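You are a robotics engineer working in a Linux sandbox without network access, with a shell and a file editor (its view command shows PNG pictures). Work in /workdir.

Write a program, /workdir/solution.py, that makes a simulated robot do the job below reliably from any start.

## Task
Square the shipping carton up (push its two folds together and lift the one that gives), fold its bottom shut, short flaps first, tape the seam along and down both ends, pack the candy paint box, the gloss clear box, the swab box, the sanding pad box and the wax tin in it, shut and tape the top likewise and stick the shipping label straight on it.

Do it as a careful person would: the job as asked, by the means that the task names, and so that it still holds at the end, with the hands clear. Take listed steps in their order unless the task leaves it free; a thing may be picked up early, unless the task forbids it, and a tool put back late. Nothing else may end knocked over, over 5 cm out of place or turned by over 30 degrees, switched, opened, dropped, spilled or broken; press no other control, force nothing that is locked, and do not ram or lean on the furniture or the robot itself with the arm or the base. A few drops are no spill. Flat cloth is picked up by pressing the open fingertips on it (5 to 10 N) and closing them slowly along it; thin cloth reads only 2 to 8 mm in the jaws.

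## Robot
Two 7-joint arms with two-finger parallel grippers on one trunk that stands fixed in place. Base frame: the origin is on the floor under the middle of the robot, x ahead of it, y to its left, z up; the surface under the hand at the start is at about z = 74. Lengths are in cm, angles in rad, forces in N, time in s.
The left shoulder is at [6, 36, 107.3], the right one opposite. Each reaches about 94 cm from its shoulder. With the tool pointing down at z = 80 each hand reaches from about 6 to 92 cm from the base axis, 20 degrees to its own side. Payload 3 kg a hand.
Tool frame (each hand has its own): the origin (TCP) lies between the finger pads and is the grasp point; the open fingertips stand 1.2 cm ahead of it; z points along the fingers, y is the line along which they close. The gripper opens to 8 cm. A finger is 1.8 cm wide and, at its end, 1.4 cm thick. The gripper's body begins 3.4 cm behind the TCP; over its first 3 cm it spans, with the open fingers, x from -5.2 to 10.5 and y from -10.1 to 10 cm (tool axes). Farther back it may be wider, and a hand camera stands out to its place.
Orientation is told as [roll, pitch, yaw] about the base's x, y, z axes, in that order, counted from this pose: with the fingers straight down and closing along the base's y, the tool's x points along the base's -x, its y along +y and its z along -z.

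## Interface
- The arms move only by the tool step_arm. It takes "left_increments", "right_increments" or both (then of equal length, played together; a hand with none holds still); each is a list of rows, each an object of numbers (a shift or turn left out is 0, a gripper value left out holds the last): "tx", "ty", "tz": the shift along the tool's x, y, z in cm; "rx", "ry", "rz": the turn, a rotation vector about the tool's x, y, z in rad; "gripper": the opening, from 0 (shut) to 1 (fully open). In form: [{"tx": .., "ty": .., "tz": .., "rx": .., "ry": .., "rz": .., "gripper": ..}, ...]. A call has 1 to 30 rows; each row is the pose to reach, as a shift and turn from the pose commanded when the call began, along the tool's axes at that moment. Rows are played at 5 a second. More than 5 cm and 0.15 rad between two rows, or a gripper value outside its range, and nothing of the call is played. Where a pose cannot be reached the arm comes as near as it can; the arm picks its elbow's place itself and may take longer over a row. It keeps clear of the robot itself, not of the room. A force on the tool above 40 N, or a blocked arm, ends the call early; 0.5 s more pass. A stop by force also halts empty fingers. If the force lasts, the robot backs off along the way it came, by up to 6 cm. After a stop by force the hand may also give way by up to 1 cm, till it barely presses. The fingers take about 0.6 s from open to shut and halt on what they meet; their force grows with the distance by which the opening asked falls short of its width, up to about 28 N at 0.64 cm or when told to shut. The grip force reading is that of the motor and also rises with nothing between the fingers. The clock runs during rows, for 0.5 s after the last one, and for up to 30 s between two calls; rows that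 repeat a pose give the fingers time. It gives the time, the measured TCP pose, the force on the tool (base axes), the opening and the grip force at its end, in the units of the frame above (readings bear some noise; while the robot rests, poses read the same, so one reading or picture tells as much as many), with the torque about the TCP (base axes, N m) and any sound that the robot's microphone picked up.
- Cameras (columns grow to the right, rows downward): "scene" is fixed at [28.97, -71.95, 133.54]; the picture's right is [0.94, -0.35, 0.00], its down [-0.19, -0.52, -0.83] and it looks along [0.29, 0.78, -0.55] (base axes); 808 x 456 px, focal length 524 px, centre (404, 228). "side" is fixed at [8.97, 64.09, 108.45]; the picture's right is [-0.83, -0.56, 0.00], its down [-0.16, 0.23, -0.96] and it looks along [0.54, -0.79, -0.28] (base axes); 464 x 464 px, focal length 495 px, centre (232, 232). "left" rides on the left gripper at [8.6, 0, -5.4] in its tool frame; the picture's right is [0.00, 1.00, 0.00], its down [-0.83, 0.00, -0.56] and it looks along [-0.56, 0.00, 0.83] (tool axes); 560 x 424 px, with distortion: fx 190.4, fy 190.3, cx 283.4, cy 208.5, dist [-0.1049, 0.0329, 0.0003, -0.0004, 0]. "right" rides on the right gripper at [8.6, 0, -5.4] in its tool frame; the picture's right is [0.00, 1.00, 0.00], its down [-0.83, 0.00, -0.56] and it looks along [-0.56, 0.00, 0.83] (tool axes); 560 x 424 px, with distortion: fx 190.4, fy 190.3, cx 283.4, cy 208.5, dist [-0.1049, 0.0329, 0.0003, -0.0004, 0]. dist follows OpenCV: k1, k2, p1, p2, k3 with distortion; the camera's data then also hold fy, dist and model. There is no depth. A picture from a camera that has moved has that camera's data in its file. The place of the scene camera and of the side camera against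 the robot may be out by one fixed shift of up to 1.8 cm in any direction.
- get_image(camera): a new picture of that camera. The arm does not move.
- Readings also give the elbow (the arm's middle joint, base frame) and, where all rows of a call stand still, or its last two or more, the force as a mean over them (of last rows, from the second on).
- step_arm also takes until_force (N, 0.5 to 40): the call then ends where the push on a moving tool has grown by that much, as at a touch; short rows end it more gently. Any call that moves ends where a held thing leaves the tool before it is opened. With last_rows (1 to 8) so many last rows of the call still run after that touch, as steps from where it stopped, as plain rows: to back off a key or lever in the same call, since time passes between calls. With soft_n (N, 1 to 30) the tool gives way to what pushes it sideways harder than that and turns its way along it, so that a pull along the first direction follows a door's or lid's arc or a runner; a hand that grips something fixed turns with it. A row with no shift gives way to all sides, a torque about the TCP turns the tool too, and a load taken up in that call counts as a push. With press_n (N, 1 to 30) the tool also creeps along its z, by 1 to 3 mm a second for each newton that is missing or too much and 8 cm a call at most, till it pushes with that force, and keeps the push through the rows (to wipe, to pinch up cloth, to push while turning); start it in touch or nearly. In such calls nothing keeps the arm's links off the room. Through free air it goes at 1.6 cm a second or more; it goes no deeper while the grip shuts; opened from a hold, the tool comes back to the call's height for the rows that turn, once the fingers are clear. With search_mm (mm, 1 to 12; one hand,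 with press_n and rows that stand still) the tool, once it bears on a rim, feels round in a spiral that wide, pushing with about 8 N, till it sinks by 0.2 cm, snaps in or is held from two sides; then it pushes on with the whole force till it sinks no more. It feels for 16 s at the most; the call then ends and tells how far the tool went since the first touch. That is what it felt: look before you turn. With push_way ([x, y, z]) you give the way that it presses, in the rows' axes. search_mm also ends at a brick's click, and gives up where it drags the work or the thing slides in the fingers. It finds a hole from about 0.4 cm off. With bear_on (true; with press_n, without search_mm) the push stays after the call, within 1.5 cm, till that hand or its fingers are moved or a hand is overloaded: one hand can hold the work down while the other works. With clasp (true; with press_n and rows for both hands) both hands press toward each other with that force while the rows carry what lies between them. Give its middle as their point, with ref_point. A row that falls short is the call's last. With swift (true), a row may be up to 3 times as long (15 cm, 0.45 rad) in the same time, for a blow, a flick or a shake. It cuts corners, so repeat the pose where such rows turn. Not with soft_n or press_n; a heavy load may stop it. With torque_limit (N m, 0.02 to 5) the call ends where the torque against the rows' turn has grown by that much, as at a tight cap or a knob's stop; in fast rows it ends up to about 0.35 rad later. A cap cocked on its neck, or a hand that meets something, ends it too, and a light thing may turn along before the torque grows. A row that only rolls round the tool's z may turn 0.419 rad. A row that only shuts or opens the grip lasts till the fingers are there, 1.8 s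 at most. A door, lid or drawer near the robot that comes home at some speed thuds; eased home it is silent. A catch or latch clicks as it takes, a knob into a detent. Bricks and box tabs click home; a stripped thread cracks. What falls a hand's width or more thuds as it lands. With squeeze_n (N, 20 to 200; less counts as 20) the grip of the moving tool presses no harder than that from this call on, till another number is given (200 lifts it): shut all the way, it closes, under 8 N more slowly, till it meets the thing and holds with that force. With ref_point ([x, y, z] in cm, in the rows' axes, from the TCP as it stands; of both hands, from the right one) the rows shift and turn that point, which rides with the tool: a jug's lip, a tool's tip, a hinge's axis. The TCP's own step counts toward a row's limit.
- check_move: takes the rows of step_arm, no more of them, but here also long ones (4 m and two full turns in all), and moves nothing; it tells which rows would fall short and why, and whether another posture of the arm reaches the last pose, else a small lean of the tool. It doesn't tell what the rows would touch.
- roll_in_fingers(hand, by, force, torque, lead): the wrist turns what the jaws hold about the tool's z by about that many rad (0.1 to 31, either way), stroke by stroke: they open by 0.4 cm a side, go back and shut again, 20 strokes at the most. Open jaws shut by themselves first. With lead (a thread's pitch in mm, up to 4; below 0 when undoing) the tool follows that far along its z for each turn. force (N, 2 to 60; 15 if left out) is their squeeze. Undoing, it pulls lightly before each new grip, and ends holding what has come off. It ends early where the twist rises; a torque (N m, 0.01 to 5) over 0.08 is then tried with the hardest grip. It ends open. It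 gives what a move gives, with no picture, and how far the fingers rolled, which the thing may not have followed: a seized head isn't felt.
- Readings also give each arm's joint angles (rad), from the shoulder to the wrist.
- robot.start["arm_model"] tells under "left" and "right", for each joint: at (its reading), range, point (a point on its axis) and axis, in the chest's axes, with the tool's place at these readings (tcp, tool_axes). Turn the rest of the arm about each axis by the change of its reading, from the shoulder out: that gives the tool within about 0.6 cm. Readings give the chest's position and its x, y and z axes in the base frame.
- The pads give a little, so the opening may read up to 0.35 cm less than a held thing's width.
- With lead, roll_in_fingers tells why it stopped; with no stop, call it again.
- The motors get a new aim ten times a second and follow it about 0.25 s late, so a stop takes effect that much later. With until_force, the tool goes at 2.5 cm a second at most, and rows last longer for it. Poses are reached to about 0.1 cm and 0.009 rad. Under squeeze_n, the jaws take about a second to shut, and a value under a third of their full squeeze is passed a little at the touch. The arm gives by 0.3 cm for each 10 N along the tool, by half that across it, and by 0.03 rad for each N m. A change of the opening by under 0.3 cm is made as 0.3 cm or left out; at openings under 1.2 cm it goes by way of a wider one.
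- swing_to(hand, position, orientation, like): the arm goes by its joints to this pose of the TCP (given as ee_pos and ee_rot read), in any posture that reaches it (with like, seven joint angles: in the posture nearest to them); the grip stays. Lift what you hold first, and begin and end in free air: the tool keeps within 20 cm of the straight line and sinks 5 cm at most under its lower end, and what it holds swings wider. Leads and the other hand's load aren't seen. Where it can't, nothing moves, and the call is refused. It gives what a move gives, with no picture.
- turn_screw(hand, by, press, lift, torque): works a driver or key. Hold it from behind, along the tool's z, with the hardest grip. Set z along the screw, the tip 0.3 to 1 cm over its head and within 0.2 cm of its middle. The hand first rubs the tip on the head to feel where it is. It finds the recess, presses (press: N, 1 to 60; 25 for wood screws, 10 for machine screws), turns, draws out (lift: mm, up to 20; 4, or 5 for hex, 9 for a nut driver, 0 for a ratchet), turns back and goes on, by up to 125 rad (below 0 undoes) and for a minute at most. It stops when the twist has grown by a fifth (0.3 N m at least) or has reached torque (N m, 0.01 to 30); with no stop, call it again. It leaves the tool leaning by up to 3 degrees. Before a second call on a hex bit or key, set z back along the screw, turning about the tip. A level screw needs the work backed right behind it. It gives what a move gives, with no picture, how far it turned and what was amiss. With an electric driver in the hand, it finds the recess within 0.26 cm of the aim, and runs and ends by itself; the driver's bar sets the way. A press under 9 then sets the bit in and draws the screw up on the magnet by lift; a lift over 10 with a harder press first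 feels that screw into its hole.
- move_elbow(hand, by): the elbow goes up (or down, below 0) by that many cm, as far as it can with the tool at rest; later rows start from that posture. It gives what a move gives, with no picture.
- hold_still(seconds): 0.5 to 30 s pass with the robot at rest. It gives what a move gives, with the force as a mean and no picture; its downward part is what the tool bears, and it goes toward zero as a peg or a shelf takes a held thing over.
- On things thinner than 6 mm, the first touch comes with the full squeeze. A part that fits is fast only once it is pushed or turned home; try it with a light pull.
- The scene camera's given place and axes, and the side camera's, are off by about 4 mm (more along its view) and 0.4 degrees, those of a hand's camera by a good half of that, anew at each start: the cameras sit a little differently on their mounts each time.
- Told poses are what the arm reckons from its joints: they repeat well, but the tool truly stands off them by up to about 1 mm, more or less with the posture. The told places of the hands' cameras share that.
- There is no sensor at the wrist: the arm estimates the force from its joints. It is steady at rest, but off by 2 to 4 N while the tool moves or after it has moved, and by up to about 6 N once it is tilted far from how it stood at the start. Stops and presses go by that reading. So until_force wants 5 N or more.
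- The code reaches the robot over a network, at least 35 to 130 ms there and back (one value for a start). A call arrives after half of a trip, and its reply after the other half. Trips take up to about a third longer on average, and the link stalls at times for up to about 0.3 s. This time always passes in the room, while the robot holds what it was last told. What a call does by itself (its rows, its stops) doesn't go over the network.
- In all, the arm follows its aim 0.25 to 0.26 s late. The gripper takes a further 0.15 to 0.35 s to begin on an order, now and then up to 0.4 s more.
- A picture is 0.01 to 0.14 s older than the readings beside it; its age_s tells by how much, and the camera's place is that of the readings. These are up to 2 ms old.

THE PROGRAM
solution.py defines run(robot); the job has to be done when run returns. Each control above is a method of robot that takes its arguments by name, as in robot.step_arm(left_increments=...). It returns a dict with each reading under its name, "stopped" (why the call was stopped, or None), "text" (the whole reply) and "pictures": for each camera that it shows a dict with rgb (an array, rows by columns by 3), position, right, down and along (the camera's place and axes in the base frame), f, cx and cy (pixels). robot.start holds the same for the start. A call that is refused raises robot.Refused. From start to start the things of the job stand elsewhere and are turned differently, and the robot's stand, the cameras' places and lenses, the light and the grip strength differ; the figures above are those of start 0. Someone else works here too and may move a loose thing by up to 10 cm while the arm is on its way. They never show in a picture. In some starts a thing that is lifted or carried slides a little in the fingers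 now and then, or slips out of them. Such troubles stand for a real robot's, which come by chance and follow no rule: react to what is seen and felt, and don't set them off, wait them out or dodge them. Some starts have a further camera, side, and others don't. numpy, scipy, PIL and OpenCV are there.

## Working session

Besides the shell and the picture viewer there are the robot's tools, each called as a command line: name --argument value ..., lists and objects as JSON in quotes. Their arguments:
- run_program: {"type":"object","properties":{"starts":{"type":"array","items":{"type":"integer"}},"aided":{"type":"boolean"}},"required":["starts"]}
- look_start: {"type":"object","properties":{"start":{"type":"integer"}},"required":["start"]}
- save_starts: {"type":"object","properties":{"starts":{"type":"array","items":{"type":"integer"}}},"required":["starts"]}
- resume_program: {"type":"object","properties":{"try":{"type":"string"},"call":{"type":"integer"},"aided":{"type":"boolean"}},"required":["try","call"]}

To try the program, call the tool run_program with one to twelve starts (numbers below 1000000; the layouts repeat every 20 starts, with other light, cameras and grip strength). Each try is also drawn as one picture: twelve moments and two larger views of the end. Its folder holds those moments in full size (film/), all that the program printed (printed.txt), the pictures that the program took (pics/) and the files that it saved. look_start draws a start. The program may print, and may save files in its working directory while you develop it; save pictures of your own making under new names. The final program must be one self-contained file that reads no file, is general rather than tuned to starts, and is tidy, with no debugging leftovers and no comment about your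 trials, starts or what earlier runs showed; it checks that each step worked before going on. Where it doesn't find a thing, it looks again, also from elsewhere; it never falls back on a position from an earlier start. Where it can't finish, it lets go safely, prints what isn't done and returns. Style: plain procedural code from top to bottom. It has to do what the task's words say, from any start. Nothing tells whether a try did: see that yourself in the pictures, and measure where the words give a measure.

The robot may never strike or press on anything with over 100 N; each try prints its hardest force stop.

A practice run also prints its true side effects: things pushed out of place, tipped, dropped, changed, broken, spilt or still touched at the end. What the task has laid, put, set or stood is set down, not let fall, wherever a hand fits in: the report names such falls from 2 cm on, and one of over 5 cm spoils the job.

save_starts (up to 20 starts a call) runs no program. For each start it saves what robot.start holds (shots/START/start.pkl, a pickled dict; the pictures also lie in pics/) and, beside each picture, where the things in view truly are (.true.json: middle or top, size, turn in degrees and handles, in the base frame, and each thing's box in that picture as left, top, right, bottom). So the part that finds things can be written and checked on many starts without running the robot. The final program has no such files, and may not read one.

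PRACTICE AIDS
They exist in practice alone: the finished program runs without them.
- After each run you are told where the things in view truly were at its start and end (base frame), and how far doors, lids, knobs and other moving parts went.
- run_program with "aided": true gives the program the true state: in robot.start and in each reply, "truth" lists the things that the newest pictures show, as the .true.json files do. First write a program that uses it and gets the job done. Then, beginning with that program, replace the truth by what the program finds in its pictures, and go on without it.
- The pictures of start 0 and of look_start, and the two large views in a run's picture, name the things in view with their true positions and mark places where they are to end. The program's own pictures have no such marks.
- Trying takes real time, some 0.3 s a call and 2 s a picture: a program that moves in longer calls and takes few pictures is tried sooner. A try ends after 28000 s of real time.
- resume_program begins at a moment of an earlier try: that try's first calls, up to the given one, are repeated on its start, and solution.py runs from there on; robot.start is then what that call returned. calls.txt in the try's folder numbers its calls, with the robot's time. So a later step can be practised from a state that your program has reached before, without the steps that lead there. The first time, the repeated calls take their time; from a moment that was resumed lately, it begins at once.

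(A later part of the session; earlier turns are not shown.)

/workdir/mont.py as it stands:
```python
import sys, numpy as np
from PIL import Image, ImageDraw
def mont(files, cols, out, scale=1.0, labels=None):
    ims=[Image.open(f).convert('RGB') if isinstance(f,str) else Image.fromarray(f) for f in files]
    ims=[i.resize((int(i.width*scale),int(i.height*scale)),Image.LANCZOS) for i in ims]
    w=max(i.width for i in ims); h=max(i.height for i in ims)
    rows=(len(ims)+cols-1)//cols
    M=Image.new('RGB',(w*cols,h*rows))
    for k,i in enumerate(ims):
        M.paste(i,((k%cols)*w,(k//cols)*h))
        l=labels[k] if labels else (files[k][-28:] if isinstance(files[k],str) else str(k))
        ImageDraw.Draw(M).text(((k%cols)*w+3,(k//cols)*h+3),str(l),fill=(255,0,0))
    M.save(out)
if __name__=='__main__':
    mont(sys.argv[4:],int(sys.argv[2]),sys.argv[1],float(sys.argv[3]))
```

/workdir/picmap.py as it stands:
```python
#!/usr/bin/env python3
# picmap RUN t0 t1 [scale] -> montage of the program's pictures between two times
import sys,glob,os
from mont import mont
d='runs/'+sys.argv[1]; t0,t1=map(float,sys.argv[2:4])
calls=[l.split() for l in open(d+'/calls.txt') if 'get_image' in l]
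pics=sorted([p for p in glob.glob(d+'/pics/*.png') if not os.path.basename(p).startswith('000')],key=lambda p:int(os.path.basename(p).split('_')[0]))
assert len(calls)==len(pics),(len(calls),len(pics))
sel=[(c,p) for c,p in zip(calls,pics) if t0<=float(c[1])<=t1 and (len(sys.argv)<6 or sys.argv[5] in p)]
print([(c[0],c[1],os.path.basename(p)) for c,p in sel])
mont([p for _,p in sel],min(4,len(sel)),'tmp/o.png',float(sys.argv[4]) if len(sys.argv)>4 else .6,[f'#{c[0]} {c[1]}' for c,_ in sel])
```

run_program --starts '[46,47,48,49,50,51]'

```text
start 46: the program ran to its end; ended at 1375 s after 642 calls; force stops 0; side effects: none; picture: runs/105_start46/film.png
truly, at the start (base frame, cm): shipping carton middle [46.6, -7.7, 74.2], turned -93.0 degrees; candy paint box middle [41.4, 23.6, 76.7], turned 3.0 degrees; shipping carton inside top [42.2, -7.5, 82.8], turned -93.0 degrees; gloss clear box middle [57.4, 24.4, 76.7], turned 3.0 degrees; swab box middle [40.4, 13.6, 75.9], turned 3.0 degrees; sanding pad box middle [51.7, 14.1, 76.3], turned 3.0 degrees; wax tin middle [62.1, 14.6, 76.1], turned -87.0 degrees; shipping label middle [68.8, -28.1, 81.5], turned -102.0 degrees; shipping carton back wall middle [45.9, -24.7, 75.2], turned to 178.0 degrees (shut 90.0, open 0.0); goods board middle [50.7, 18.5, 74.4], turned -87.0 degrees; shipping carton back top flap middle [55.2, -25.1, 75.2], turned to 0.0 degrees (shut 90.0, open 0.0); shipping carton back bottom flap middle [36.5, -24.2, 75.2], turned to 0.0 degrees (shut 90.0, open 0.0); shipping carton right bottom flap middle [36.7, -27.8, 74.5], turned to -0.0 degrees (shut 90.0, open 0.0); shipping carton front top flap middle [56.0, -8.1, 74.2], turned to 0.0 degrees (shut 90.0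, open 0.0); shipping carton left wall middle [46.8, -4.2, 74.9], turned to 2.0 degrees (shut 90.0, open 0.0); shipping carton left top flap middle [55.8, -4.6, 74.9], turned to 0.0 degrees (shut 90.0, open 0.0)
truly, at the end (base frame, cm): shipping carton middle [58.7, -5.5, 79.2], turned -91.0 degrees; candy paint box middle [53.0, -3.2, 76.5], turned 1.0 degrees; shipping carton inside top [50.1, -5.4, 74.8], turned -91.0 degrees; gloss clear box middle [47.7, -7.6, 76.4], turned 1.0 degrees; swab box middle [54.4, -5.4, 79.5], turned -1.0 degrees; sanding pad box middle [45.5, -5.9, 79.9], turned -1.0 degrees; wax tin middle [53.2, -5.5, 81.9], turned -9.0 degrees; shipping label middle [46.0, -8.1, 84.5], turned 0.0 degrees; shipping carton right top flap middle [49.9, -13.5, 83.8], turned to 91.3 degrees (shut 90.0, open 0.0); shipping carton left top flap middle [50.2, 2.2, 83.9], turned to 89.9 degrees (shut 90.0, open 0.0); shipping carton back top flap middle [45.7, -5.8, 84.3], turned to 90.1 degrees (shut 90.0, open 0.0); shipping carton front top flap middle [54.4, -5.5, 84.3], turned to 90.2 degrees (shut 90.0, open 0.0); shipping carton right wall middle [49.9, -17.8, 79.2], turned to 88.5 degrees (shut 90.0, open 0.0); shipping carton left wall middle [50.2, 6.5, 79.2], turned to 88.5 degrees (shut 90.0, open 0.0); shipping carton back wall middle [41.4, -5.8, 79.2], turned to 91.5 degrees (shut 90.0, open 0.0); shipping carton right bottom flap middle [49.9, -13.5, 74.5], turned to 89.7 degrees (shut 90.0, open 0.0)
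truly, parts that move: shipping carton back wall turns from 90 (shut) to 0 (open) degrees: 178 at the start, 45.3 to 178 on the way, 91.5 at the end; shipping carton back top flap turns from 90 (shut) to 0 (open) degrees: 0 at the start, 0 to 90.4 on the way, 90.1 at the end; shipping carton back bottom flap turns from 90 (shut) to 0 (open) degrees: 0 at the start, 0 to 90.3 on the way, 90 at the end; shipping carton right bottom flap turns from 90 (shut) to 0 (open) degrees: -0 at the start, -0 to 151.7 on the way, 89.7 at the end; shipping carton front top flap turns from 90 (shut) to 0 (open) degrees: 0 at the start, 0 to 90.3 on the way, 90.2 at the end; shipping carton left wall turns from 90 (shut) to 0 (open) degrees: 2 at the start, 2 to 134.7 on the way, 88.5 at the end; shipping carton left top flap turns from 90 (shut) to 0 (open) degrees: 0 at the start, 0 to 147.7 on the way, 89.9 at the end; shipping carton left bottom flap turns from 90 (shut) to 0 (open) degrees: 0 at the start, 0 to 146.9 on the way, 89.7 at the end
The carton is packed, taped and labelled.

start 47: the program ran to its end; ended at 1366 s after 642 calls; force stops 0; side effects: none; picture: runs/105_start47/film.png
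truly, at the start (base frame, cm): shipping carton middle [47.8, -11.1, 74.2], turned -78.0 degrees; candy paint box middle [38.3, 24.1, 76.7], turned 3.0 degrees; shipping carton inside top [43.4, -12.0, 82.8], turned -78.0 degrees; gloss clear box middle [54.3, 25.0, 76.7], turned 3.0 degrees; swab box middle [37.4, 14.1, 75.9], turned 3.0 degrees; sanding pad box middle [48.7, 14.7, 76.3], turned 3.0 degrees; wax tin middle [59.0, 15.3, 76.1], turned -87.0 degrees; shipping label middle [68.6, -29.7, 81.5], turned -75.0 degrees; shipping carton back top flap middle [60.5, -25.7, 75.2], turned to 0.0 degrees (shut 90.0, open 0.0); shipping carton back wall middle [51.3, -27.7, 75.2], turned to 178.0 degrees (shut 90.0, open 0.0); label feeder middle [71.1, -29.0, 77.7], turned -75.0 degrees; shipping carton right wall middle [52.1, -31.1, 74.5], turned to 2.0 degrees (shut 90.0, open 0.0); shipping carton back bottom flap middle [42.1, -29.6, 75.2], turned to 0.0 degrees (shut 90.0, open 0.0); shipping carton right bottom flap middle [43.3, -33.0, 74.5], turned to -0.0 degrees (shut 90.0, open 0.0); shipping carton front top flap middle [56.9, -9.1, 74.2], turned to 0.0 degrees (shut 90.0, open 0.0); shipping carton left top flap middle [55.8, -5.7, 74.9], turned to 0.0 degrees (shut 90.0, open 0.0)
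truly, at the end (base frame, cm): shipping carton middle [58.8, -5.3, 79.2], turned -90.0 degrees; candy paint box middle [52.8, -3.2, 76.5], turned 1.0 degrees; shipping carton inside top [50.1, -5.3, 74.8], turned -90.0 degrees; gloss clear box middle [47.8, -7.6, 76.5], turned 1.0 degrees; swab box middle [54.2, -5.1, 79.5], turned 0.0 degrees; sanding pad box middle [45.6, -6.0, 79.9], turned 0.0 degrees; wax tin middle [52.9, -5.3, 81.9], turned -7.0 degrees; shipping label middle [46.0, -8.2, 84.5], turned 0.0 degrees; shipping carton left top flap middle [50.2, 2.4, 83.9], turned to 89.9 degrees (shut 90.0, open 0.0); shipping carton right top flap middle [50.0, -13.4, 83.9], turned to 90.0 degrees (shut 90.0, open 0.0); shipping carton back top flap middle [45.8, -5.7, 84.3], turned to 90.1 degrees (shut 90.0, open 0.0); shipping carton front top flap middle [54.5, -5.3, 84.3], turned to 90.2 degrees (shut 90.0, open 0.0); shipping carton left wall middle [50.1, 6.7, 79.2], turned to 88.5 degrees (shut 90.0, open 0.0); shipping carton right wall middle [50.1, -17.7, 79.2], turned to 88.5 degrees (shut 90.0, open 0.0); shipping carton back wall middle [41.4, -5.7, 79.2], turned to 91.5 degrees (shut 90.0, open 0.0); shipping carton left bottom flap middle [50.2, 2.4, 74.5], turned to 89.7 degrees (shut 90.0, open 0.0)
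truly, parts that move: shipping carton back top flap turns from 90 (shut) to 0 (open) degrees: 0 at the start, -0.5 to 90.3 on the way, 90.1 at the end; shipping carton back wall turns from 90 (shut) to 0 (open) degrees: 178 at the start, 45 to 178 on the way, 91.5 at the end; shipping carton right wall turns from 90 (shut) to 0 (open) degrees: 2 at the start, 2 to 135 on the way, 88.5 at the end; shipping carton back bottom flap turns from 90 (shut) to 0 (open) degrees: 0 at the start, 0 to 90.3 on the way, 90 at the end; shipping carton right bottom flap turns from 90 (shut) to 0 (open) degrees: -0 at the start, -0 to 147.1 on the way, 89.7 at the end; shipping carton front top flap turns from 90 (shut) to 0 (open) degrees: 0 at the start, 0 to 90.3 on the way, 90.2 at the end; shipping carton left top flap turns from 90 (shut) to 0 (open) degrees: 0 at the start, 0 to 146 on the way, 89.9 at the end; shipping carton left bottom flap turns from 90 (shut) to 0 (open) degrees: 0 at the start, 0 to 147.5 on the way, 89.7 at the end
The carton is packed, taped and labelled.

start 48: the program ran to its end; ended at 1371 s after 642 calls; force stops 0; side effects: none; picture: runs/105_start48/film.png
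truly, at the start (base frame, cm): shipping carton middle [43.8, -7.2, 74.2], turned -95.0 degrees; candy paint box middle [42.5, 24.7, 76.7], turned 1.0 degrees; shipping carton inside top [39.4, -6.8, 82.8], turned -95.0 degrees; gloss clear box middle [58.5, 24.8, 76.7], turned 1.0 degrees; swab box middle [41.1, 14.7, 75.9], turned 1.0 degrees; sanding pad box middle [52.4, 14.8, 76.3], turned 1.0 degrees; wax tin middle [62.8, 14.9, 76.1], turned -89.0 degrees; shipping label middle [71.5, -27.8, 81.5], turned -78.0 degrees; shipping carton back top flap middle [51.6, -25.0, 75.2], turned to 0.0 degrees (shut 90.0, open 0.0); shipping carton right top flap middle [50.9, -28.4, 74.5], turned to -0.0 degrees (shut 90.0, open 0.0); shipping carton back wall middle [42.3, -24.1, 75.2], turned to 178.0 degrees (shut 90.0, open 0.0); shipping carton front top flap middle [53.1, -8.1, 74.2], turned to 0.0 degrees (shut 90.0, open 0.0); label feeder middle [74.0, -27.2, 77.7], turned -78.0 degrees; shipping carton left top flap middle [53.1, -4.5, 74.9], turned to 0.0 degrees (shut 90.0, open 0.0); shipping carton right wall middle [41.9, -27.6, 74.5], turned to 2.0 degrees (shut 90.0, open 0.0); goods board middle [51.5, 19.3, 74.4], turned -89.0 degrees
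truly, at the end (base frame, cm): shipping carton middle [58.8, -5.2, 79.2], turned -90.0 degrees; candy paint box middle [53.1, -3.0, 76.5], turned 1.0 degrees; shipping carton inside top [50.1, -5.2, 74.8], turned -90.0 degrees; gloss clear box middle [47.7, -7.6, 76.5], turned 1.0 degrees; swab box middle [54.3, -5.1, 79.5], turned 0.0 degrees; sanding pad box middle [45.6, -5.7, 79.9], turned -1.0 degrees; wax tin middle [53.2, -5.2, 81.9], turned -10.0 degrees; shipping label middle [46.0, -8.2, 84.5], turned 0.0 degrees; shipping carton left top flap middle [50.2, 2.4, 83.9], turned to 89.9 degrees (shut 90.0, open 0.0); shipping carton right top flap middle [50.0, -13.3, 83.9], turned to 90.5 degrees (shut 90.0, open 0.0); shipping carton back top flap middle [45.7, -5.7, 84.3], turned to 90.1 degrees (shut 90.0, open 0.0); shipping carton front top flap middle [54.5, -5.2, 84.3], turned to 90.2 degrees (shut 90.0, open 0.0); shipping carton left wall middle [50.1, 6.8, 79.2], turned to 88.3 degrees (shut 90.0, open 0.0); shipping carton right wall middle [50.1, -17.6, 79.2], turned to 88.4 degrees (shut 90.0, open 0.0); shipping carton back wall middle [41.4, -5.6, 79.2], turned to 91.6 degrees (shut 90.0, open 0.0); shipping carton left bottom flap middle [50.2, 2.4, 74.5], turned to 89.7 degrees (shut 90.0, open 0.0)
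truly, parts that move: shipping carton back top flap turns from 90 (shut) to 0 (open) degrees: 0 at the start, 0 to 90.3 on the way, 90.1 at the end; shipping carton right top flap turns from 90 (shut) to 0 (open) degrees: -0 at the start, -0.1 to 149 on the way, 90.5 at the end; shipping carton back wall turns from 90 (shut) to 0 (open) degrees: 178 at the start, 45.2 to 178 on the way, 91.6 at the end; shipping carton front top flap turns from 90 (shut) to 0 (open) degrees: 0 at the start, 0 to 90.3 on the way, 90.2 at the end; shipping carton left top flap turns from 90 (shut) to 0 (open) degrees: 0 at the start, 0 to 146.5 on the way, 89.9 at the end; shipping carton right wall turns from 90 (shut) to 0 (open) degrees: 2 at the start, 2 to 134.8 on the way, 88.4 at the end; shipping carton left wall turns from 90 (shut) to 0 (open) degrees: 2 at the start, 2 to 134.8 on the way, 88.3 at the end; shipping carton right bottom flap turns from 90 (shut) to 0 (open) degrees: -0 at the start, -0 to 146.2 on the way, 89.7 at the end
The carton is packed, taped and labelled.

start 49: the program ran to its end; ended at 1370 s after 640 calls; force stops 1, the hardest at 40 N; side effects: none; picture: runs/105_start49/film.png
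truly, at the start (base frame, cm): shipping carton middle [44.2, -4.5, 74.2], turned -88.0 degrees; candy paint box middle [38.6, 24.5, 76.7], turned 2.0 degrees; shipping carton inside top [39.7, -4.7, 82.8], turned -88.0 degrees; gloss clear box middle [54.5, 25.1, 76.7], turned 2.0 degrees; swab box middle [37.4, 14.4, 75.9], turned 2.0 degrees; sanding pad box middle [48.7, 14.9, 76.3], turned 2.0 degrees; wax tin middle [59.1, 15.3, 76.1], turned -88.0 degrees; shipping label middle [69.8, -27.3, 81.5], turned -103.0 degrees; label feeder middle [72.3, -27.9, 77.7], turned -103.0 degrees; shipping carton back top flap middle [54.2, -21.2, 75.2], turned to 0.0 degrees (shut 90.0, open 0.0); goods board middle [47.8, 19.3, 74.4], turned -88.0 degrees; shipping carton back wall middle [44.8, -21.5, 75.2], turned to 178.0 degrees (shut 90.0, open 0.0); red tape gun middle [50.5, -44.7, 76.9], turned 4.0 degrees; shipping carton front top flap middle [53.5, -4.2, 74.2], turned to 0.0 degrees (shut 90.0, open 0.0); shipping carton left top flap middle [53.0, -0.7, 74.9], turned to 0.0 degrees (shut 90.0, open 0.0); shipping carton back bottom flap middle [35.4, -21.8, 75.2], turned to 0.0 degrees (shut 90.0, open 0.0)
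truly, at the end (base frame, cm): shipping carton middle [58.8, -5.2, 79.2], turned -90.0 degrees; candy paint box middle [53.0, -3.0, 76.5], turned 1.0 degrees; shipping carton inside top [50.1, -5.2, 74.8], turned -90.0 degrees; gloss clear box middle [47.7, -7.5, 76.4], turned 1.0 degrees; swab box middle [54.4, -4.9, 79.5], turned 0.0 degrees; sanding pad box middle [45.6, -5.8, 79.9], turned 0.0 degrees; wax tin middle [53.2, -5.1, 81.9], turned -8.0 degrees; shipping label middle [46.1, -8.1, 84.5], turned 0.0 degrees; shipping carton right top flap middle [49.9, -13.3, 83.9], turned to 89.9 degrees (shut 90.0, open 0.0); shipping carton left top flap middle [50.2, 2.4, 83.9], turned to 89.9 degrees (shut 90.0, open 0.0); shipping carton back top flap middle [45.7, -5.6, 84.3], turned to 90.1 degrees (shut 90.0, open 0.0); shipping carton front top flap middle [54.4, -5.2, 84.3], turned to 90.2 degrees (shut 90.0, open 0.0); shipping carton right wall middle [50.0, -17.6, 79.2], turned to 88.3 degrees (shut 90.0, open 0.0); shipping carton left wall middle [50.1, 6.8, 79.2], turned to 88.3 degrees (shut 90.0, open 0.0); shipping carton back wall middle [41.4, -5.6, 79.2], turned to 91.7 degrees (shut 90.0, open 0.0); shipping carton left bottom flap middle [50.2, 2.4, 74.5], turned to 89.7 degrees (shut 90.0, open 0.0)
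truly, parts that move: shipping carton back top flap turns from 90 (shut) to 0 (open) degrees: 0 at the start, 0 to 90.3 on the way, 90.1 at the end; shipping carton back wall turns from 90 (shut) to 0 (open) degrees: 178 at the start, 45 to 178 on the way, 91.7 at the end; shipping carton front top flap turns from 90 (shut) to 0 (open) degrees: 0 at the start, 0 to 90.3 on the way, 90.2 at the end; shipping carton left top flap turns from 90 (shut) to 0 (open) degrees: 0 at the start, 0 to 146.4 on the way, 89.9 at the end; shipping carton back bottom flap turns from 90 (shut) to 0 (open) degrees: 0 at the start, 0 to 90.3 on the way, 90 at the end; shipping carton left wall turns from 90 (shut) to 0 (open) degrees: 2 at the start, 2 to 135 on the way, 88.3 at the end; shipping carton left bottom flap turns from 90 (shut) to 0 (open) degrees: 0 at the start, 0 to 148 on the way, 89.7 at the end; shipping carton front bottom flap turns from 90 (shut) to 0 (open) degrees: 0 at the start, 0 to 90.3 on the way, 90 at the end
The carton is packed, taped and labelled.

start 50: the program ran to its end; ended at 1389 s after 643 calls; force stops 0; side effects: none; picture: runs/105_start50/film.png
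truly, at the start (base frame, cm): shipping carton middle [44.8, -7.5, 74.2], turned -96.0 degrees; candy paint box middle [41.8, 25.5, 76.7], turned -7.0 degrees; shipping carton inside top [40.4, -7.1, 82.8], turned -96.0 degrees; gloss clear box middle [57.7, 23.5, 76.7], turned -7.0 degrees; swab box middle [39.1, 15.7, 75.9], turned -7.0 degrees; sanding pad box middle [50.3, 14.3, 76.3], turned -7.0 degrees; wax tin middle [60.6, 13.0, 76.1], turned -97.0 degrees; shipping label middle [66.9, -27.3, 81.5], turned -95.0 degrees; label feeder middle [69.4, -27.5, 77.7], turned -95.0 degrees; shipping carton back top flap middle [52.4, -25.4, 75.2], turned to 0.0 degrees (shut 90.0, open 0.0); shipping carton front top flap middle [54.1, -8.5, 74.2], turned to 0.0 degrees (shut 90.0, open 0.0); shipping carton left top flap middle [54.1, -5.0, 74.9], turned to 0.0 degrees (shut 90.0, open 0.0); goods board middle [50.1, 18.9, 74.4], turned -97.0 degrees; shipping carton right top flap middle [51.6, -28.8, 74.5], turned to -0.0 degrees (shut 90.0, open 0.0); shipping carton back wall middle [43.0, -24.4, 75.2], turned to 178.0 degrees (shut 90.0, open 0.0); shipping carton left wall middle [45.1, -4.0, 74.9], turned to 2.0 degrees (shut 90.0, open 0.0)
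truly, at the end (base frame, cm): shipping carton middle [58.8, -5.4, 79.2], turned -91.0 degrees; candy paint box middle [53.1, -3.1, 76.5], turned 1.0 degrees; shipping carton inside top [50.1, -5.4, 74.8], turned -91.0 degrees; gloss clear box middle [47.8, -7.6, 76.4], turned 0.0 degrees; swab box middle [54.1, -5.5, 79.5], turned 0.0 degrees; sanding pad box middle [45.5, -5.9, 79.9], turned -1.0 degrees; wax tin middle [53.1, -5.2, 81.9], turned -17.0 degrees; shipping label middle [46.1, -8.0, 84.5], turned 0.0 degrees; shipping carton right top flap middle [49.9, -13.5, 83.8], turned to 90.9 degrees (shut 90.0, open 0.0); shipping carton left top flap middle [50.3, 2.3, 83.9], turned to 89.9 degrees (shut 90.0, open 0.0); shipping carton back top flap middle [45.7, -5.8, 84.3], turned to 90.1 degrees (shut 90.0, open 0.0); shipping carton front top flap middle [54.4, -5.4, 84.3], turned to 90.2 degrees (shut 90.0, open 0.0); shipping carton right wall middle [49.9, -17.8, 79.2], turned to 88.3 degrees (shut 90.0, open 0.0); shipping carton left wall middle [50.2, 6.6, 79.2], turned to 88.3 degrees (shut 90.0, open 0.0); shipping carton back wall middle [41.4, -5.7, 79.2], turned to 91.7 degrees (shut 90.0, open 0.0); shipping carton left bottom flap middle [50.3, 2.3, 74.5], turned to 89.7 degrees (shut 90.0, open 0.0)
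truly, parts that move: shipping carton back top flap turns from 90 (shut) to 0 (open) degrees: 0 at the start, 0 to 90.3 on the way, 90.1 at the end; shipping carton front top flap turns from 90 (shut) to 0 (open) degrees: 0 at the start, 0 to 90.3 on the way, 90.2 at the end; shipping carton left top flap turns from 90 (shut) to 0 (open) degrees: 0 at the start, 0 to 145.9 on the way, 89.9 at the end; shipping carton right top flap turns from 90 (shut) to 0 (open) degrees: -0 at the start, -0.5 to 149.5 on the way, 90.9 at the end; shipping carton back wall turns from 90 (shut) to 0 (open) degrees: 178 at the start, 45.1 to 178 on the way, 91.7 at the end; shipping carton left wall turns from 90 (shut) to 0 (open) degrees: 2 at the start, 2 to 134.9 on the way, 88.3 at the end; shipping carton right wall turns from 90 (shut) to 0 (open) degrees: 2 at the start, 2 to 134.9 on the way, 88.3 at the end; shipping carton back bottom flap turns from 90 (shut) to 0 (open) degrees: 0 at the start, 0 to 90.3 on the way, 90 at the end
The carton is packed, taped and labelled.

start 51: the program ran to its end; ended at 1539 s after 725 calls; force stops 1, the hardest at 40 N; side effects: none; picture: runs/105_start51/film.png
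truly, at the start (base frame, cm): shipping carton middle [45.3, -7.9, 74.2], turned -100.0 degrees; candy paint box middle [39.6, 23.3, 76.7], turned 8.0 degrees; shipping carton inside top [40.9, -7.1, 82.8], turned -100.0 degrees; gloss clear box middle [55.4, 25.5, 76.7], turned 8.0 degrees; swab box middle [39.5, 13.2, 75.9], turned 8.0 degrees; sanding pad box middle [50.7, 14.8, 76.3], turned 8.0 degrees; wax tin middle [61.0, 16.3, 76.1], turned -82.0 degrees; shipping label middle [68.3, -27.9, 81.5], turned -104.0 degrees; goods board middle [49.2, 19.1, 74.4], turned -82.0 degrees; shipping carton back top flap middle [51.5, -26.3, 75.2], turned to 0.0 degrees (shut 90.0, open 0.0); shipping carton front top flap middle [54.5, -9.6, 74.2], turned to 0.0 degrees (shut 90.0, open 0.0); label feeder middle [70.9, -28.5, 77.7], turned -104.0 degrees; shipping carton left top flap middle [54.8, -6.1, 74.9], turned to 0.0 degrees (shut 90.0, open 0.0); shipping carton right top flap middle [50.4, -29.7, 74.5], turned to -0.0 degrees (shut 90.0, open 0.0); shipping carton back wall middle [42.2, -24.6, 75.2], turned to 178.0 degrees (shut 90.0, open 0.0); shipping carton left wall middle [45.9, -4.4, 74.9], turned to 2.0 degrees (shut 90.0, open 0.0)
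truly, at the end (base frame, cm): shipping carton middle [58.7, -5.1, 79.2], turned -91.0 degrees; candy paint box middle [52.8, -3.0, 76.5], turned 1.0 degrees; shipping carton inside top [50.0, -5.0, 74.8], turned -91.0 degrees; gloss clear box middle [47.7, -7.4, 76.5], turned 1.0 degrees; swab box middle [54.2, -5.1, 79.5], turned 0.0 degrees; sanding pad box middle [45.3, -5.8, 79.9], turned 0.0 degrees; wax tin middle [53.0, -5.0, 81.9], turned -3.0 degrees; shipping label middle [46.0, -8.1, 84.5], turned 1.0 degrees; shipping carton right top flap middle [49.8, -13.2, 83.9], turned to 90.7 degrees (shut 90.0, open 0.0); shipping carton left top flap middle [50.3, 2.6, 83.9], turned to 89.9 degrees (shut 90.0, open 0.0); shipping carton back top flap middle [45.7, -5.6, 84.3], turned to 90.1 degrees (shut 90.0, open 0.0); shipping carton front top flap middle [54.4, -5.0, 84.3], turned to 90.2 degrees (shut 90.0, open 0.0); shipping carton right wall middle [49.9, -17.5, 79.2], turned to 87.8 degrees (shut 90.0, open 0.0); shipping carton left wall middle [50.1, 6.9, 79.2], turned to 87.8 degrees (shut 90.0, open 0.0); shipping carton back wall middle [41.3, -5.5, 79.2], turned to 92.2 degrees (shut 90.0, open 0.0); shipping carton right bottom flap middle [49.8, -13.2, 74.5], turned to 89.7 degrees (shut 90.0, open 0.0)
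truly, parts that move: shipping carton back top flap turns from 90 (shut) to 0 (open) degrees: 0 at the start, -0.2 to 90.3 on the way, 90.1 at the end; shipping carton front top flap turns from 90 (shut) to 0 (open) degrees: 0 at the start, -0.5 to 90.3 on the way, 90.2 at the end; shipping carton left top flap turns from 90 (shut) to 0 (open) degrees: 0 at the start, 0 to 145.7 on the way, 89.9 at the end; shipping carton right top flap turns from 90 (shut) to 0 (open) degrees: -0 at the start, -0.2 to 149.4 on the way, 90.7 at the end; shipping carton back wall turns from 90 (shut) to 0 (open) degrees: 178 at the start, 45.1 to 178 on the way, 92.2 at the end; shipping carton left wall turns from 90 (shut) to 0 (open) degrees: 2 at the start, 2 to 134.9 on the way, 87.8 at the end; shipping carton right wall turns from 90 (shut) to 0 (open) degrees: 2 at the start, 2 to 134.9 on the way, 87.8 at the end; shipping carton right bottom flap turns from 90 (shut) to 0 (open) degrees: -0 at the start, -0 to 146.9 on the way, 89.7 at the end
Trouble while trying to tape the bottom: a swing ended early: stopped (left hand): the force on the tool passed its limit at 40 N (the readings are from after the stop); the commanded pose is now the measured one
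Trouble while trying to pack the candy paint box: a move ended early: stopped in row 1 (left hand): the held thing left the tool; the commanded pose is now the measured one
The carton is packed, taped and labelled.
```

View /workdir/runs/105_start51/film.png

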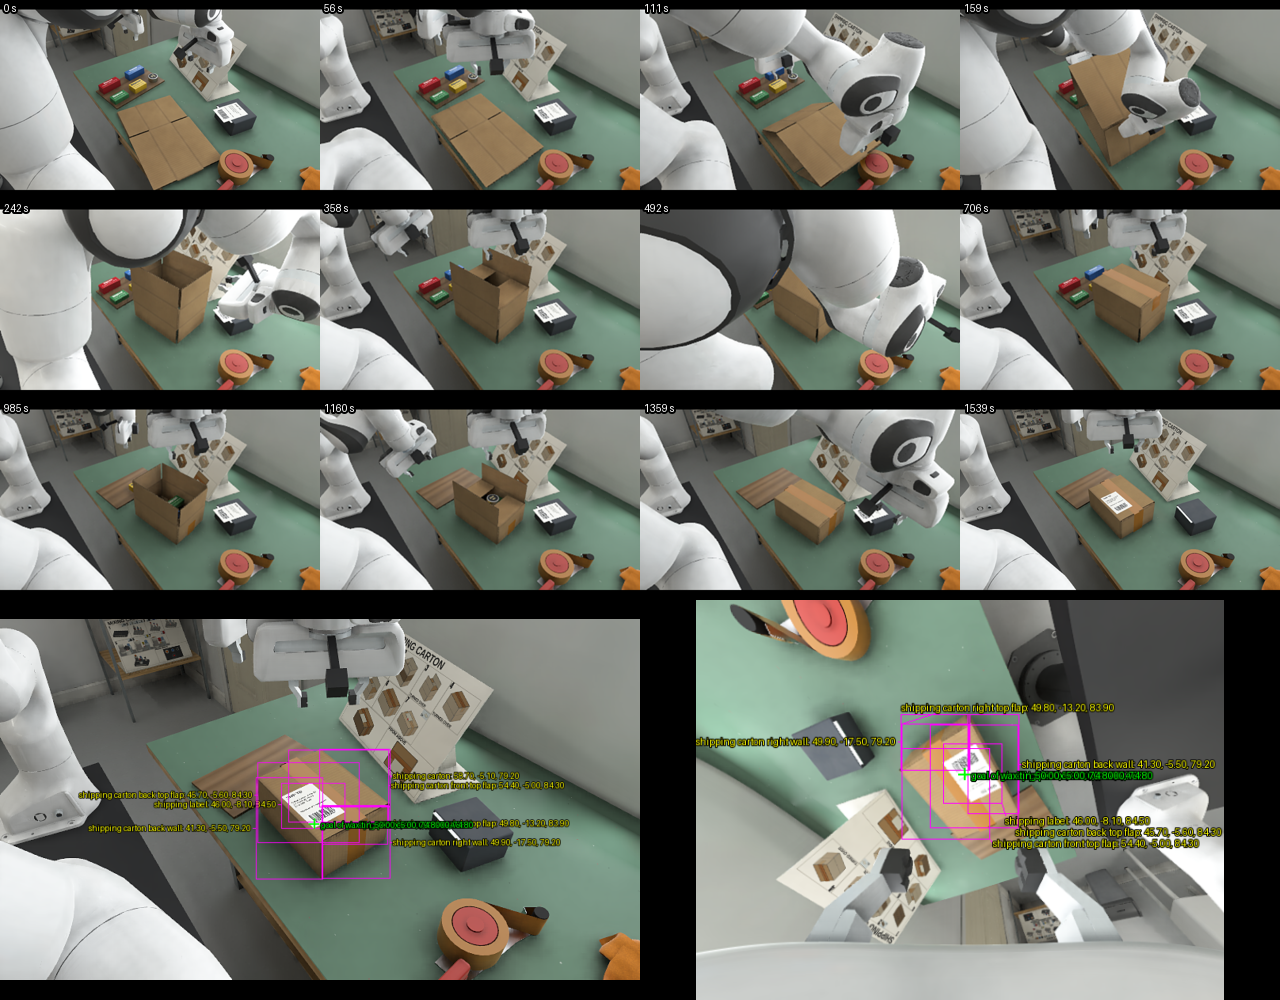

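```bash
cd /workdir && cp solution.py tmp/final_v2.py && rm -rf fin_105 && cp -r fin fin_105 && ls runs/105_start51 runs/105_start51/film && grep -n -i "stopped" runs/105_start51/calls.txt | head -20; grep -n -i "40 N" runs/105_start49/calls.txt | head
```

```text
runs/105_start51:
calls.txt
film
film.png
pics
printed.txt
solution.py

runs/105_start51/film:
00_0s.png
01_56s.png
02_111s.png
03_159s.png
04_242s.png
05_358s.png
06_492s.png
07_706s.png
08_985s.png
09_1160s.png
10_1359s.png
11_1539s.png
```

```bash
cd /workdir && head -5 runs/105_start51/calls.txt | cut -c1-250; cat calls.sh; ./calls.sh 105_start51 358 560 | cut -c1-200 | head -120
```

```text
1 2.2 s swing_to
2 4.6 s swing_to
3 6.5 s swing_to
4 7.6 s swing_to
5 7.7 s get_image
#!/bin/bash
awk -v a=$2 -v b=$3 '$2>=a && $2<=b {k=($4=="step_arm"?"S":$4=="swing_to"?"W":$4=="get_image"?"I":"H"); if(n++%8==0) printf "\n#%s@%s:",$1,$2; printf " %s%.1f",k,$2-p} {p=$2} END{print ""}' /workdir/runs/$1/calls.txt

#129@359.5: W1.7 W1.8 S1.3 S2.1 S5.0 H8.5 S2.0 S2.9
#137@385.6: W2.5 I0.0 W1.7 W1.5 I0.1 I9.4 I0.0 W12.1
#145@411.8: W1.4 W1.3 I0.0 S2.0 S1.9 S1.8 W1.1 I0.0
#153@428.8: W8.9 W1.8 W1.9 W1.8 W1.5 W1.5 S1.1 I0.0
#161@442.5: S4.1 S2.4 I0.0 S2.2 I0.1 W1.9 W1.9 W2.0
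#169@454.6: W1.6 W1.9 S0.9 S1.4 W2.2 W1.5 S3.0 I0.0
#177@467.3: W1.8 W1.7 W1.7 W1.9 W2.6 W1.7 S6.3 S4.0
#185@488.9: S1.7 W1.7 W1.6 W1.6 W1.8 W1.4 W1.5 W1.6
#193@501.1: W1.0 I0.1 S7.7 S0.8 S0.9 S0.8 W0.9 W1.2
#201@514.6: W1.1 W1.1 I0.1 W1.8 I0.0 W12.3 W1.4 W1.5
#209@532.8: I0.0 S1.4 S2.0 S1.7 W1.1 I0.0 W8.6 W1.9
#217@551.4: W1.9 W1.6 W1.6 W1.4 S1.1 I0.0
```

```bash
cd /workdir && cat fin/f_tape.py
```

```text
# ---------------------------------------------------------------- the tape gun

GUN_HOLD = axes([sin(31), 0, -cos(31)], X)    # the right hand's axes in the gun's frame


def holding_gun(origin, frame):
    """The right hand's pose that puts the gun at this pose."""
    return origin + frame @ GUN_GRIP, frame @ GUN_HOLD


def at_gun(place, above=0.0):
    return holding_gun(at_height(place, GUN_HEIGHT + above), rot(Z, place[2]))


def rolling(point, along, lean):
    """The right hand's pose with the gun's roller at a point and its handle trailing by lean."""
    forward, to_roll = along * sin(lean) - Z * cos(lean), -along * cos(lean) - Z * sin(lean)
    frame = np.column_stack([forward, to_roll, np.cross(forward, to_roll)])
    return holding_gun(point - frame @ GUN_ROLLER, frame)


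def holds_gun():
    return abs(opening('right') - GUN_WIDTH) < 1


def hub_in_fingers():
    """How far the hub of the held gun is seen from where it belongs, along the tool's z and x."""
    (tcp, tool), pads = measured('right'), np.column_stack([Z, X, Y])
    view = seen_from(look('right', 8), tcp, tool @ pads)
    seen, quality = match([view], 'red', [(face - GUN_GRIP) @ GUN_HOLD @ pads for face in GUN_HUB], (0, 0, 0), 4, 0, 0.5)
    LOG('hub', seen[:2], quality, opening('right'), SLIP())
    return seen if quality > 0.4 else np.full(3, np.inf)


def gun_sits_well():
    return holds_gun() and near(hub_in_fingers(), state.hub, 0.7, 1)


def find_gun():
    """Search the right half of the bench for the gun. Gives its place and its attitude."""
    looks = {(attitude, yaw): gun_looks(attitude, yaw)
             for attitude in ('hub up', 'hub down', 'on edge') for yaw in (-120, 0, 120)}
    place, (attitude, yaw), views = find(
        'the tape gun', lambda target, higher: [look_from('right', view_pose(target, -X, 6, 106 + higher))],
        looks, GUN_AREA + [9, -4, 0], 29, 60, 0.33, step=1.5)
    if attitude == 'hub up' and match(views, *looks[attitude, yaw], place, 0, 0)[1] < 0.45:
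        raise Trouble('the tape gun was not seen clearly')
    return place + Z * yaw, attitude


def over_gun(place, way, above, camera):
    """Fingers down on the gun's handle, way in front of its middle, the camera to the gun's front (1) or rear (-1)."""
    forward = rot(Z, place[2]) @ X
    return at_height(place, GUN_HEIGHT + 0.5 + above) + forward * way, axes(-Z, camera * forward)


def grip_gun_from_above(place, attitude, way, camera):
    """Gives the place where the gun was gripped."""
    def hover(place):
        return over_gun(place, 5 - 2.6 * camera, 14, camera)

    travel('right', hover(place), 'down', roll=-half_turns(place[2] + 90 * (camera + 1)))
    place = close_in('the tape gun', 'right', hover, *gun_looks(attitude), place, 20, 4.4)
    move('right', over_gun(place, way, 6, camera))
    move('right', over_gun(place, way, -0.7 * (way < 0), camera), step=1.5, until_force=10)
    set_grip('right', 0)
    if not holds_gun():
        raise Trouble('the tape gun is not in the fingers')
    return place


def carry_gun(place, attitude, goal):
    """Carry the lying gun low over the bench to a goal, turning it about its middle as far as the wrist allows."""
    turn = np.clip(half_turns(goal[2] - place[2]), -100, 100)
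    camera, way = -1 if abs(half_turns(place[2] + turn / 2)) < 90 else 1, 5.5 if attitude == 'hub up' else 3.9
    place = grip_gun_from_above(place, attitude, way, camera)
    middle = at_height(goal, 0) + rot(Z, goal[2]) @ X * 9
    stops = [place] + [middle - rot(Z, yaw) @ X * 9 + Z * yaw for yaw in (place[2], place[2] + turn)]
    if follow([{'right': over_gun(stop, way, 10, camera)} for stop in stops], step=2, turn=0.1, may_stop=True):
        move('right', over_gun(stops[-1], way, -0.2, camera), step=0.8, until_force=12, may_stop=True)
    release_gun()


def ease_gun_over(place):
    """Push the gun that stands on the edge of its roll over on to its side plate."""
    yaw = np.clip(half_turns(place[2]), -165, 135)
    poses = [(at_height(place, TABLE + z) + rot(Z, place[2]) @ [10, aside, 0], rot(Z, yaw) @ DOWN)
             for aside, z in ((6, 24), (6, 7.7), (4.2, 7.7), (0.5, 10.6), (-3, 11), (-3, 24))]
    travel('right', poses[0], 'down', roll=-yaw)
    set_grip('right', 0)
    follow([{'right': pose} for pose in poses[1:-1]], step=1, until_force=10, may_stop=True)
    move('right', poses[-1], grip=4.4)


def release_gun():
    set_grip('right', 4.4)
    shift('right', Z * 12, step=2, squeeze_n=200)


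def over_lane(way, tilt):
    """The pose from which the gun hangs over the lane, with the fingers tilted along it."""
    lane = rot(Z, GUN_LANE[2])
    return at_height(GUN_LANE, GUN_HEIGHT + 30) + lane @ X * way, lane @ rot(Y, -tilt) @ DOWN


def tip_gun_over(direction, turning):
    """Stand the hanging gun on its roller and lay it down. The hand goes up (1) or down (-1) the lane on an arc,
    and turns its fingers down between two angles of it."""
    shift('right', -Z * 16, step=0.5, until_force=6, may_stop=True)
    start, towards = measured('right'), rot(Z, GUN_LANE[2]) @ X * direction
    radius = start[0][2] - GUN_HEIGHT - 0.5
    LOG('touch', start[0], FF())
    follow([{'right': (start[0] + (towards * sin(angle) + Z * (cos(angle) - 1)) * radius,
                       between(start, over_lane(0, 0), np.interp(angle, turning, (0, 1)))[1])}
            for angle in np.linspace(0, 90, 31)[1:]], until_force=22, may_stop=True)
    LOG('laid', measured('right')[0], FF(), opening('right'))
    release_gun()


def flip_gun(place):
    """Lift the gun that lies hub down by the end of its handle, so that it hangs, and lay it down the other way."""
    grip_gun_from_above(place, 'hub down', -3.6, 1)
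    for pose in over_lane(2, -20), over_lane(10, 55):
        move('right', pose, step=1.5, turn=0.06, squeeze_n=20)
        LOG('flip', SLIP(), TR().get('red tape gun', {}).get('tilt'), opening('right'))
    tip_gun_over(-1, (40, 80))


def fit_handle(views, place, height, pitch, scales):
    """Narrow down the place, height and pitch of the gun's handle, by ever smaller steps."""
    for scale in scales:
        slants = [(height + 4.5 * scale * up, pitch + 30 * scale * tip) for up in (-1, 0, 1) for tip in (-1, 0, 1)]
        fits = {slant: match(views, 'red', handle_shape(*slant), place, 26 * scale ** 2, 90 * scale, 1.6 * scale)
                for slant in slants}
        (height, pitch), (place, quality) = max(fits.items(), key=lambda fit: fit[1][1])
    LOG('handle', place, height, pitch, quality, [TR().get('red tape gun', {}).get(k) for k in ('handles', 'yaw', 'tilt')])
    if quality < 0.3:
        raise Trouble('the tape gun was not found')
    return place, height, pitch


def free_gun():
    """Take the gun by the middle of its handle off whatever it leans on, and lay it on the bench."""
    def on_handle(place, height, pitch, above=0.0):
        frame = rot(Z, place[2]) @ rot(Y, pitch)
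        return at_height(place, height) + frame @ Z * above, frame @ DOWN

    area, free = GUN_AREA + [17, 4, 0], GUN_AREA + [9, -2, 0]
    views = [look_from('right', view_pose(area + Y * aside, -X, back, 112)) for aside, back in ((-10, 12), (10, 12), (0, -8))]
    handle = fit_handle(views, area, 82.5, 0, (1, 0.6, 0.3))
    travel('right', on_handle(*handle, 14), 'down', roll=-handle[0][2])
    handle = fit_handle(views + [look('right')], *handle, (0.4, 0.2))
    move('right', on_handle(*handle, 5), grip=5.6)
    move('right', on_handle(*handle), step=1, until_force=10, may_stop=True)
    set_grip('right', 0)
    stops = [handle[0], at_height(free, handle[0][2]), free]
    if follow([{'right': on_handle(stop, 97, 0)} for stop in stops], step=1.5, turn=0.08, may_stop=True):
        move('right', on_handle(free, GUN_HEIGHT + 0.3, 0), step=0.8, until_force=12, may_stop=True)
    release_gun()


def tidy_gun(rest, distance, turn):
    """See that the gun lies hub up near a place. Gives its place."""
    flipping = GUN_LANE + rot(Z, GUN_LANE[2]) @ X * 9 + Z * 180
    for _ in range(10):
        try:
            place, attitude = find_gun()
            if attitude == 'on edge':
                ease_gun_over(place)
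            elif attitude == 'hub down' and near(place, flipping, 3, 15):
                flip_gun(place)
            elif attitude == 'hub down':
                carry_gun(place, attitude, flipping)
            elif near(place, rest, distance, turn):
                return place
            else:
                carry_gun(place, attitude, rest)
        except Trouble as trouble:
            print(f'The tape gun does not lie flat: {trouble}')
            release_gun()
            free_gun()
    raise Trouble('the tape gun could not be put back')


def lay_gun(place):
    """Set the gun down at a place, if it is still in the fingers, and take the hand off it."""
    if holds_gun():
        move('right', at_gun(place, -0.3), step=0.8, until_force=12, may_stop=True)
    release_gun()


def reach_for_gun():
    """Hover over the gun, with the elbow out to the side. Gives the gun's place."""
    place = tidy_gun(GUN_AREA, 15, 35)
    swing_elbow()
    travel('right', at_gun(place, 14), 'at gun')
    return close_in('the tape gun', 'right', lambda place: at_gun(place, 8), *gun_looks('hub up'), place, 30, 4.4)


def lift_gun(place):
    """Pick the gun up by the front of its handle. True if it sits well in the fingers."""
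    if not move('right', at_gun(place), step=1.5, until_force=10, may_stop=True):
        return False
    set_grip('right', 0)
    state.hub = hub_in_fingers()
    return near(state.hub, np.zeros(3), 1.5, 1) and shift('right', Z * 12, step=1.5, may_stop=True) and gun_sits_well()


def take_gun():
    """Gives the place where the gun lay."""
    rest = place = reach_for_gun()
    for _ in range(4):
        if lift_gun(place):
            return rest
        lay_gun(place)
        park('right')
        place = reach_for_gun()
    raise Trouble('the tape gun could not be held')


def put_gun_back(rest):
    """Bring the gun back from the taping. If it has slid to the end of its handle, it is laid down from there."""
    try:
        if holds_gun() and near(hub_in_fingers(), state.hub, 2.5, 1):
            travel('right', at_gun(rest, 14), 'at gun', rise=8)
            lay_gun(rest)
        elif holds_gun():
            travel('right', over_lane(-10, 45), 'gun hanging', rise=6)
            tip_gun_over(1, (0, 45))
    except Trouble as trouble:
        if holds_gun():
            raise
        print(f'The tape gun slipped out of the fingers: {trouble}')
    park('right')
    tidy_gun(rest, 3, 15)


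# ---------------------------------------------------------------- taping

def hold_flaps(place, top):
    """Hold both long flaps shut at their left end."""
    along = rot(Z, place[2]) @ Y
    spot, holding = at_height(place, top) + along * 9.5, axes(-Z * cos(23) - along * sin(23), along)
    travel('left', tip_at(spot + Z * 14, holding), 'on flaps')
    check_carton(['left'], standing_shape(top, 90, HALF_SHUT), place)
    move('left', tip_at(spot + Z * 7, holding), grip=5.6)
    move('left', tip_at(spot + Z * 0.8, holding), step=1)
    move('left', tip_at(spot - Z * 0.4, holding), step=0.2)
    LOG('held', FF())


def run_tape(place, top):
    """Run the tape up the right wall, along the seam and down the left wall."""
    middle, (across, along, _) = at_height(place, top), rot(Z, place[2]).T
    posture = 'taping high' if top == TOP_INVERTED else 'taping low'

    def gun(way, height, lean):
        return rolling(middle + along * way + Z * height, along, lean)

    def hop(*spots):
        for spot in spots:
            move_exactly('right', gun(*spot), step=1, turn=0.1)

    def pressing(towards, newtons):
        """What press_n has to ask for, the gun being clear, so that the roller presses with so many newtons."""
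        return towards, max(1.0, newtons - force('right') @ towards)

    def roll_on(start, end, towards, press, settle=0):
        state.aim['right'] = gun(*start)
        count = int(max(np.hypot(*np.subtract(end, start)[:2]) / 0.7, abs(end[2] - start[2]) / 3.5)) + 1
        spots = [start] * settle + list(np.linspace(start, end, count + 1)[1:])
        follow([{'right': gun(*spot)} for spot in spots], press_n=float(press),
               push_way=(gun(*np.mean([start, end], axis=0))[1].T @ towards).tolist())
        LOG_ROLL(end, middle, place[2], press)

    travel('right', gun(-18, TOP_INVERTED - top - 3, 42), posture, rise=7)
    if not gun_sits_well():
        raise Trouble('the tape gun slid in the fingers')
    move('right', gun(-15.5, -3.6, 45))
    hop((-14.3, -3.6, 45))
    roll_on((-14.3, -3.6, 45), (-14.3, -0.5, 45), *pressing(along, 10), settle=12)
    hop((-14.6, 0, 45), (-13.4, 1.8, 30), (-11.4, 1.9, 17))
    down, press = pressing(-Z, 14)
    roll_on((-11.4, 1.9, 17), (-3, 1.9, 8), down, press, settle=8)
    shift('left', Z * 1.5, step=0.5)
    shift('left', along * 3 + Z * 8)
    move('left', (np.array([62.0, 42.0, 112.0]), state.aim['left'][1]))
    spots = np.linspace((-3, 1.9, 8), (11.5, 1.9, -45), 5)
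    for start, end, more in zip(spots, spots[1:], (-1, 2, 6, 6)):    # harder as the handle leans forward
        roll_on(start, end, down, press + more)
    hop((11.7, 2.6, -45), (14.1, 1.6, -60), (14.4, -0.6, -72))

    holding, corner = axes(-Z - across / 2, across), middle + along * 9 + across * 6
    travel('left', tip_at(corner + across * 10 + along * 6 + Z * 8, holding), 'over gun')
    move('left', tip_at(corner + Z * 2, holding), grip=0)
    move('left', tip_at(corner - Z * 0.5, holding), step=0.5)
    roll_on((14.4, -0.6, -72), (14.4, -4.6, -72), *pressing(-along, 10), settle=10)
    hop((14.8, -4.6, -72), (14.6, -4.6, -36))
    roll_on((14.6, -4.6, -36), (14.6, -4.65, -36), *pressing(-along, 9), settle=10)    # the blade cuts the tape
    hop((15.2, -4.6, -40))
    shift('left', Z * 3)
    shift('left', across * 10 + along * 6 + Z * 6)
    park('left')
    way_back = [{'right': gun(*spot)} for spot in np.linspace((16, 6, -40), (-19, 6, 0), 6)]
    if not follow(way_back, step=3, may_stop=True) and holds_gun():
        raise Trouble('the tape gun is caught')


def tape_seam(top):
    place = find_standing(top)[0]
    park('right')
    hold_flaps(place, top)
    rest = take_gun()
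    try:
        run_tape(place, top)
    except Trouble:
        back_off('left')
        park('left')
        shift('right', Z * 12, step=1, may_stop=True)
        raise
    finally:
        put_gun_back(rest)
    place, _, views = find_standing(top)
    if min(tape_along(views, place, top)) < TAPE_SHOWS:
        raise Trouble('the tape does not cover the seam and both ends')
```

```bash
cd /workdir && ./picmap.py 105_start51 400 520 0.55 && ls runs/105_start51/pics | sed -n 1,200p | grep png | sed -n 25,50p | tr '\n' ' '
```

```text
[('147', '413.1', '177_left.png'), ('152', '419.9', '183_right.png'), ('160', '438.4', '191_right.png'), ('163', '444.9', '195_right.png'), ('165', '447.2', '197_right.png'), ('176', '465.5', '208_right.png'), ('194', '501.2', '228_right.png'), ('203', '515.8', '237_left.png'), ('205', '517.6', '239_right.png')]
143_left.png 144_right.png 152_left.png 154_right.png 167_left.png 170_right.png 171_left.png 173_right.png 177_left.png 183_right.png 191_right.png 195_right.png 197_right.png 208_right.png 228_right.png 237_left.png 239_right.png 244_left.png 249_right.png 257_right.png 261_right.png 263_right.png 269_right.png 315_right.png 333_right.png 337_left.png 
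```

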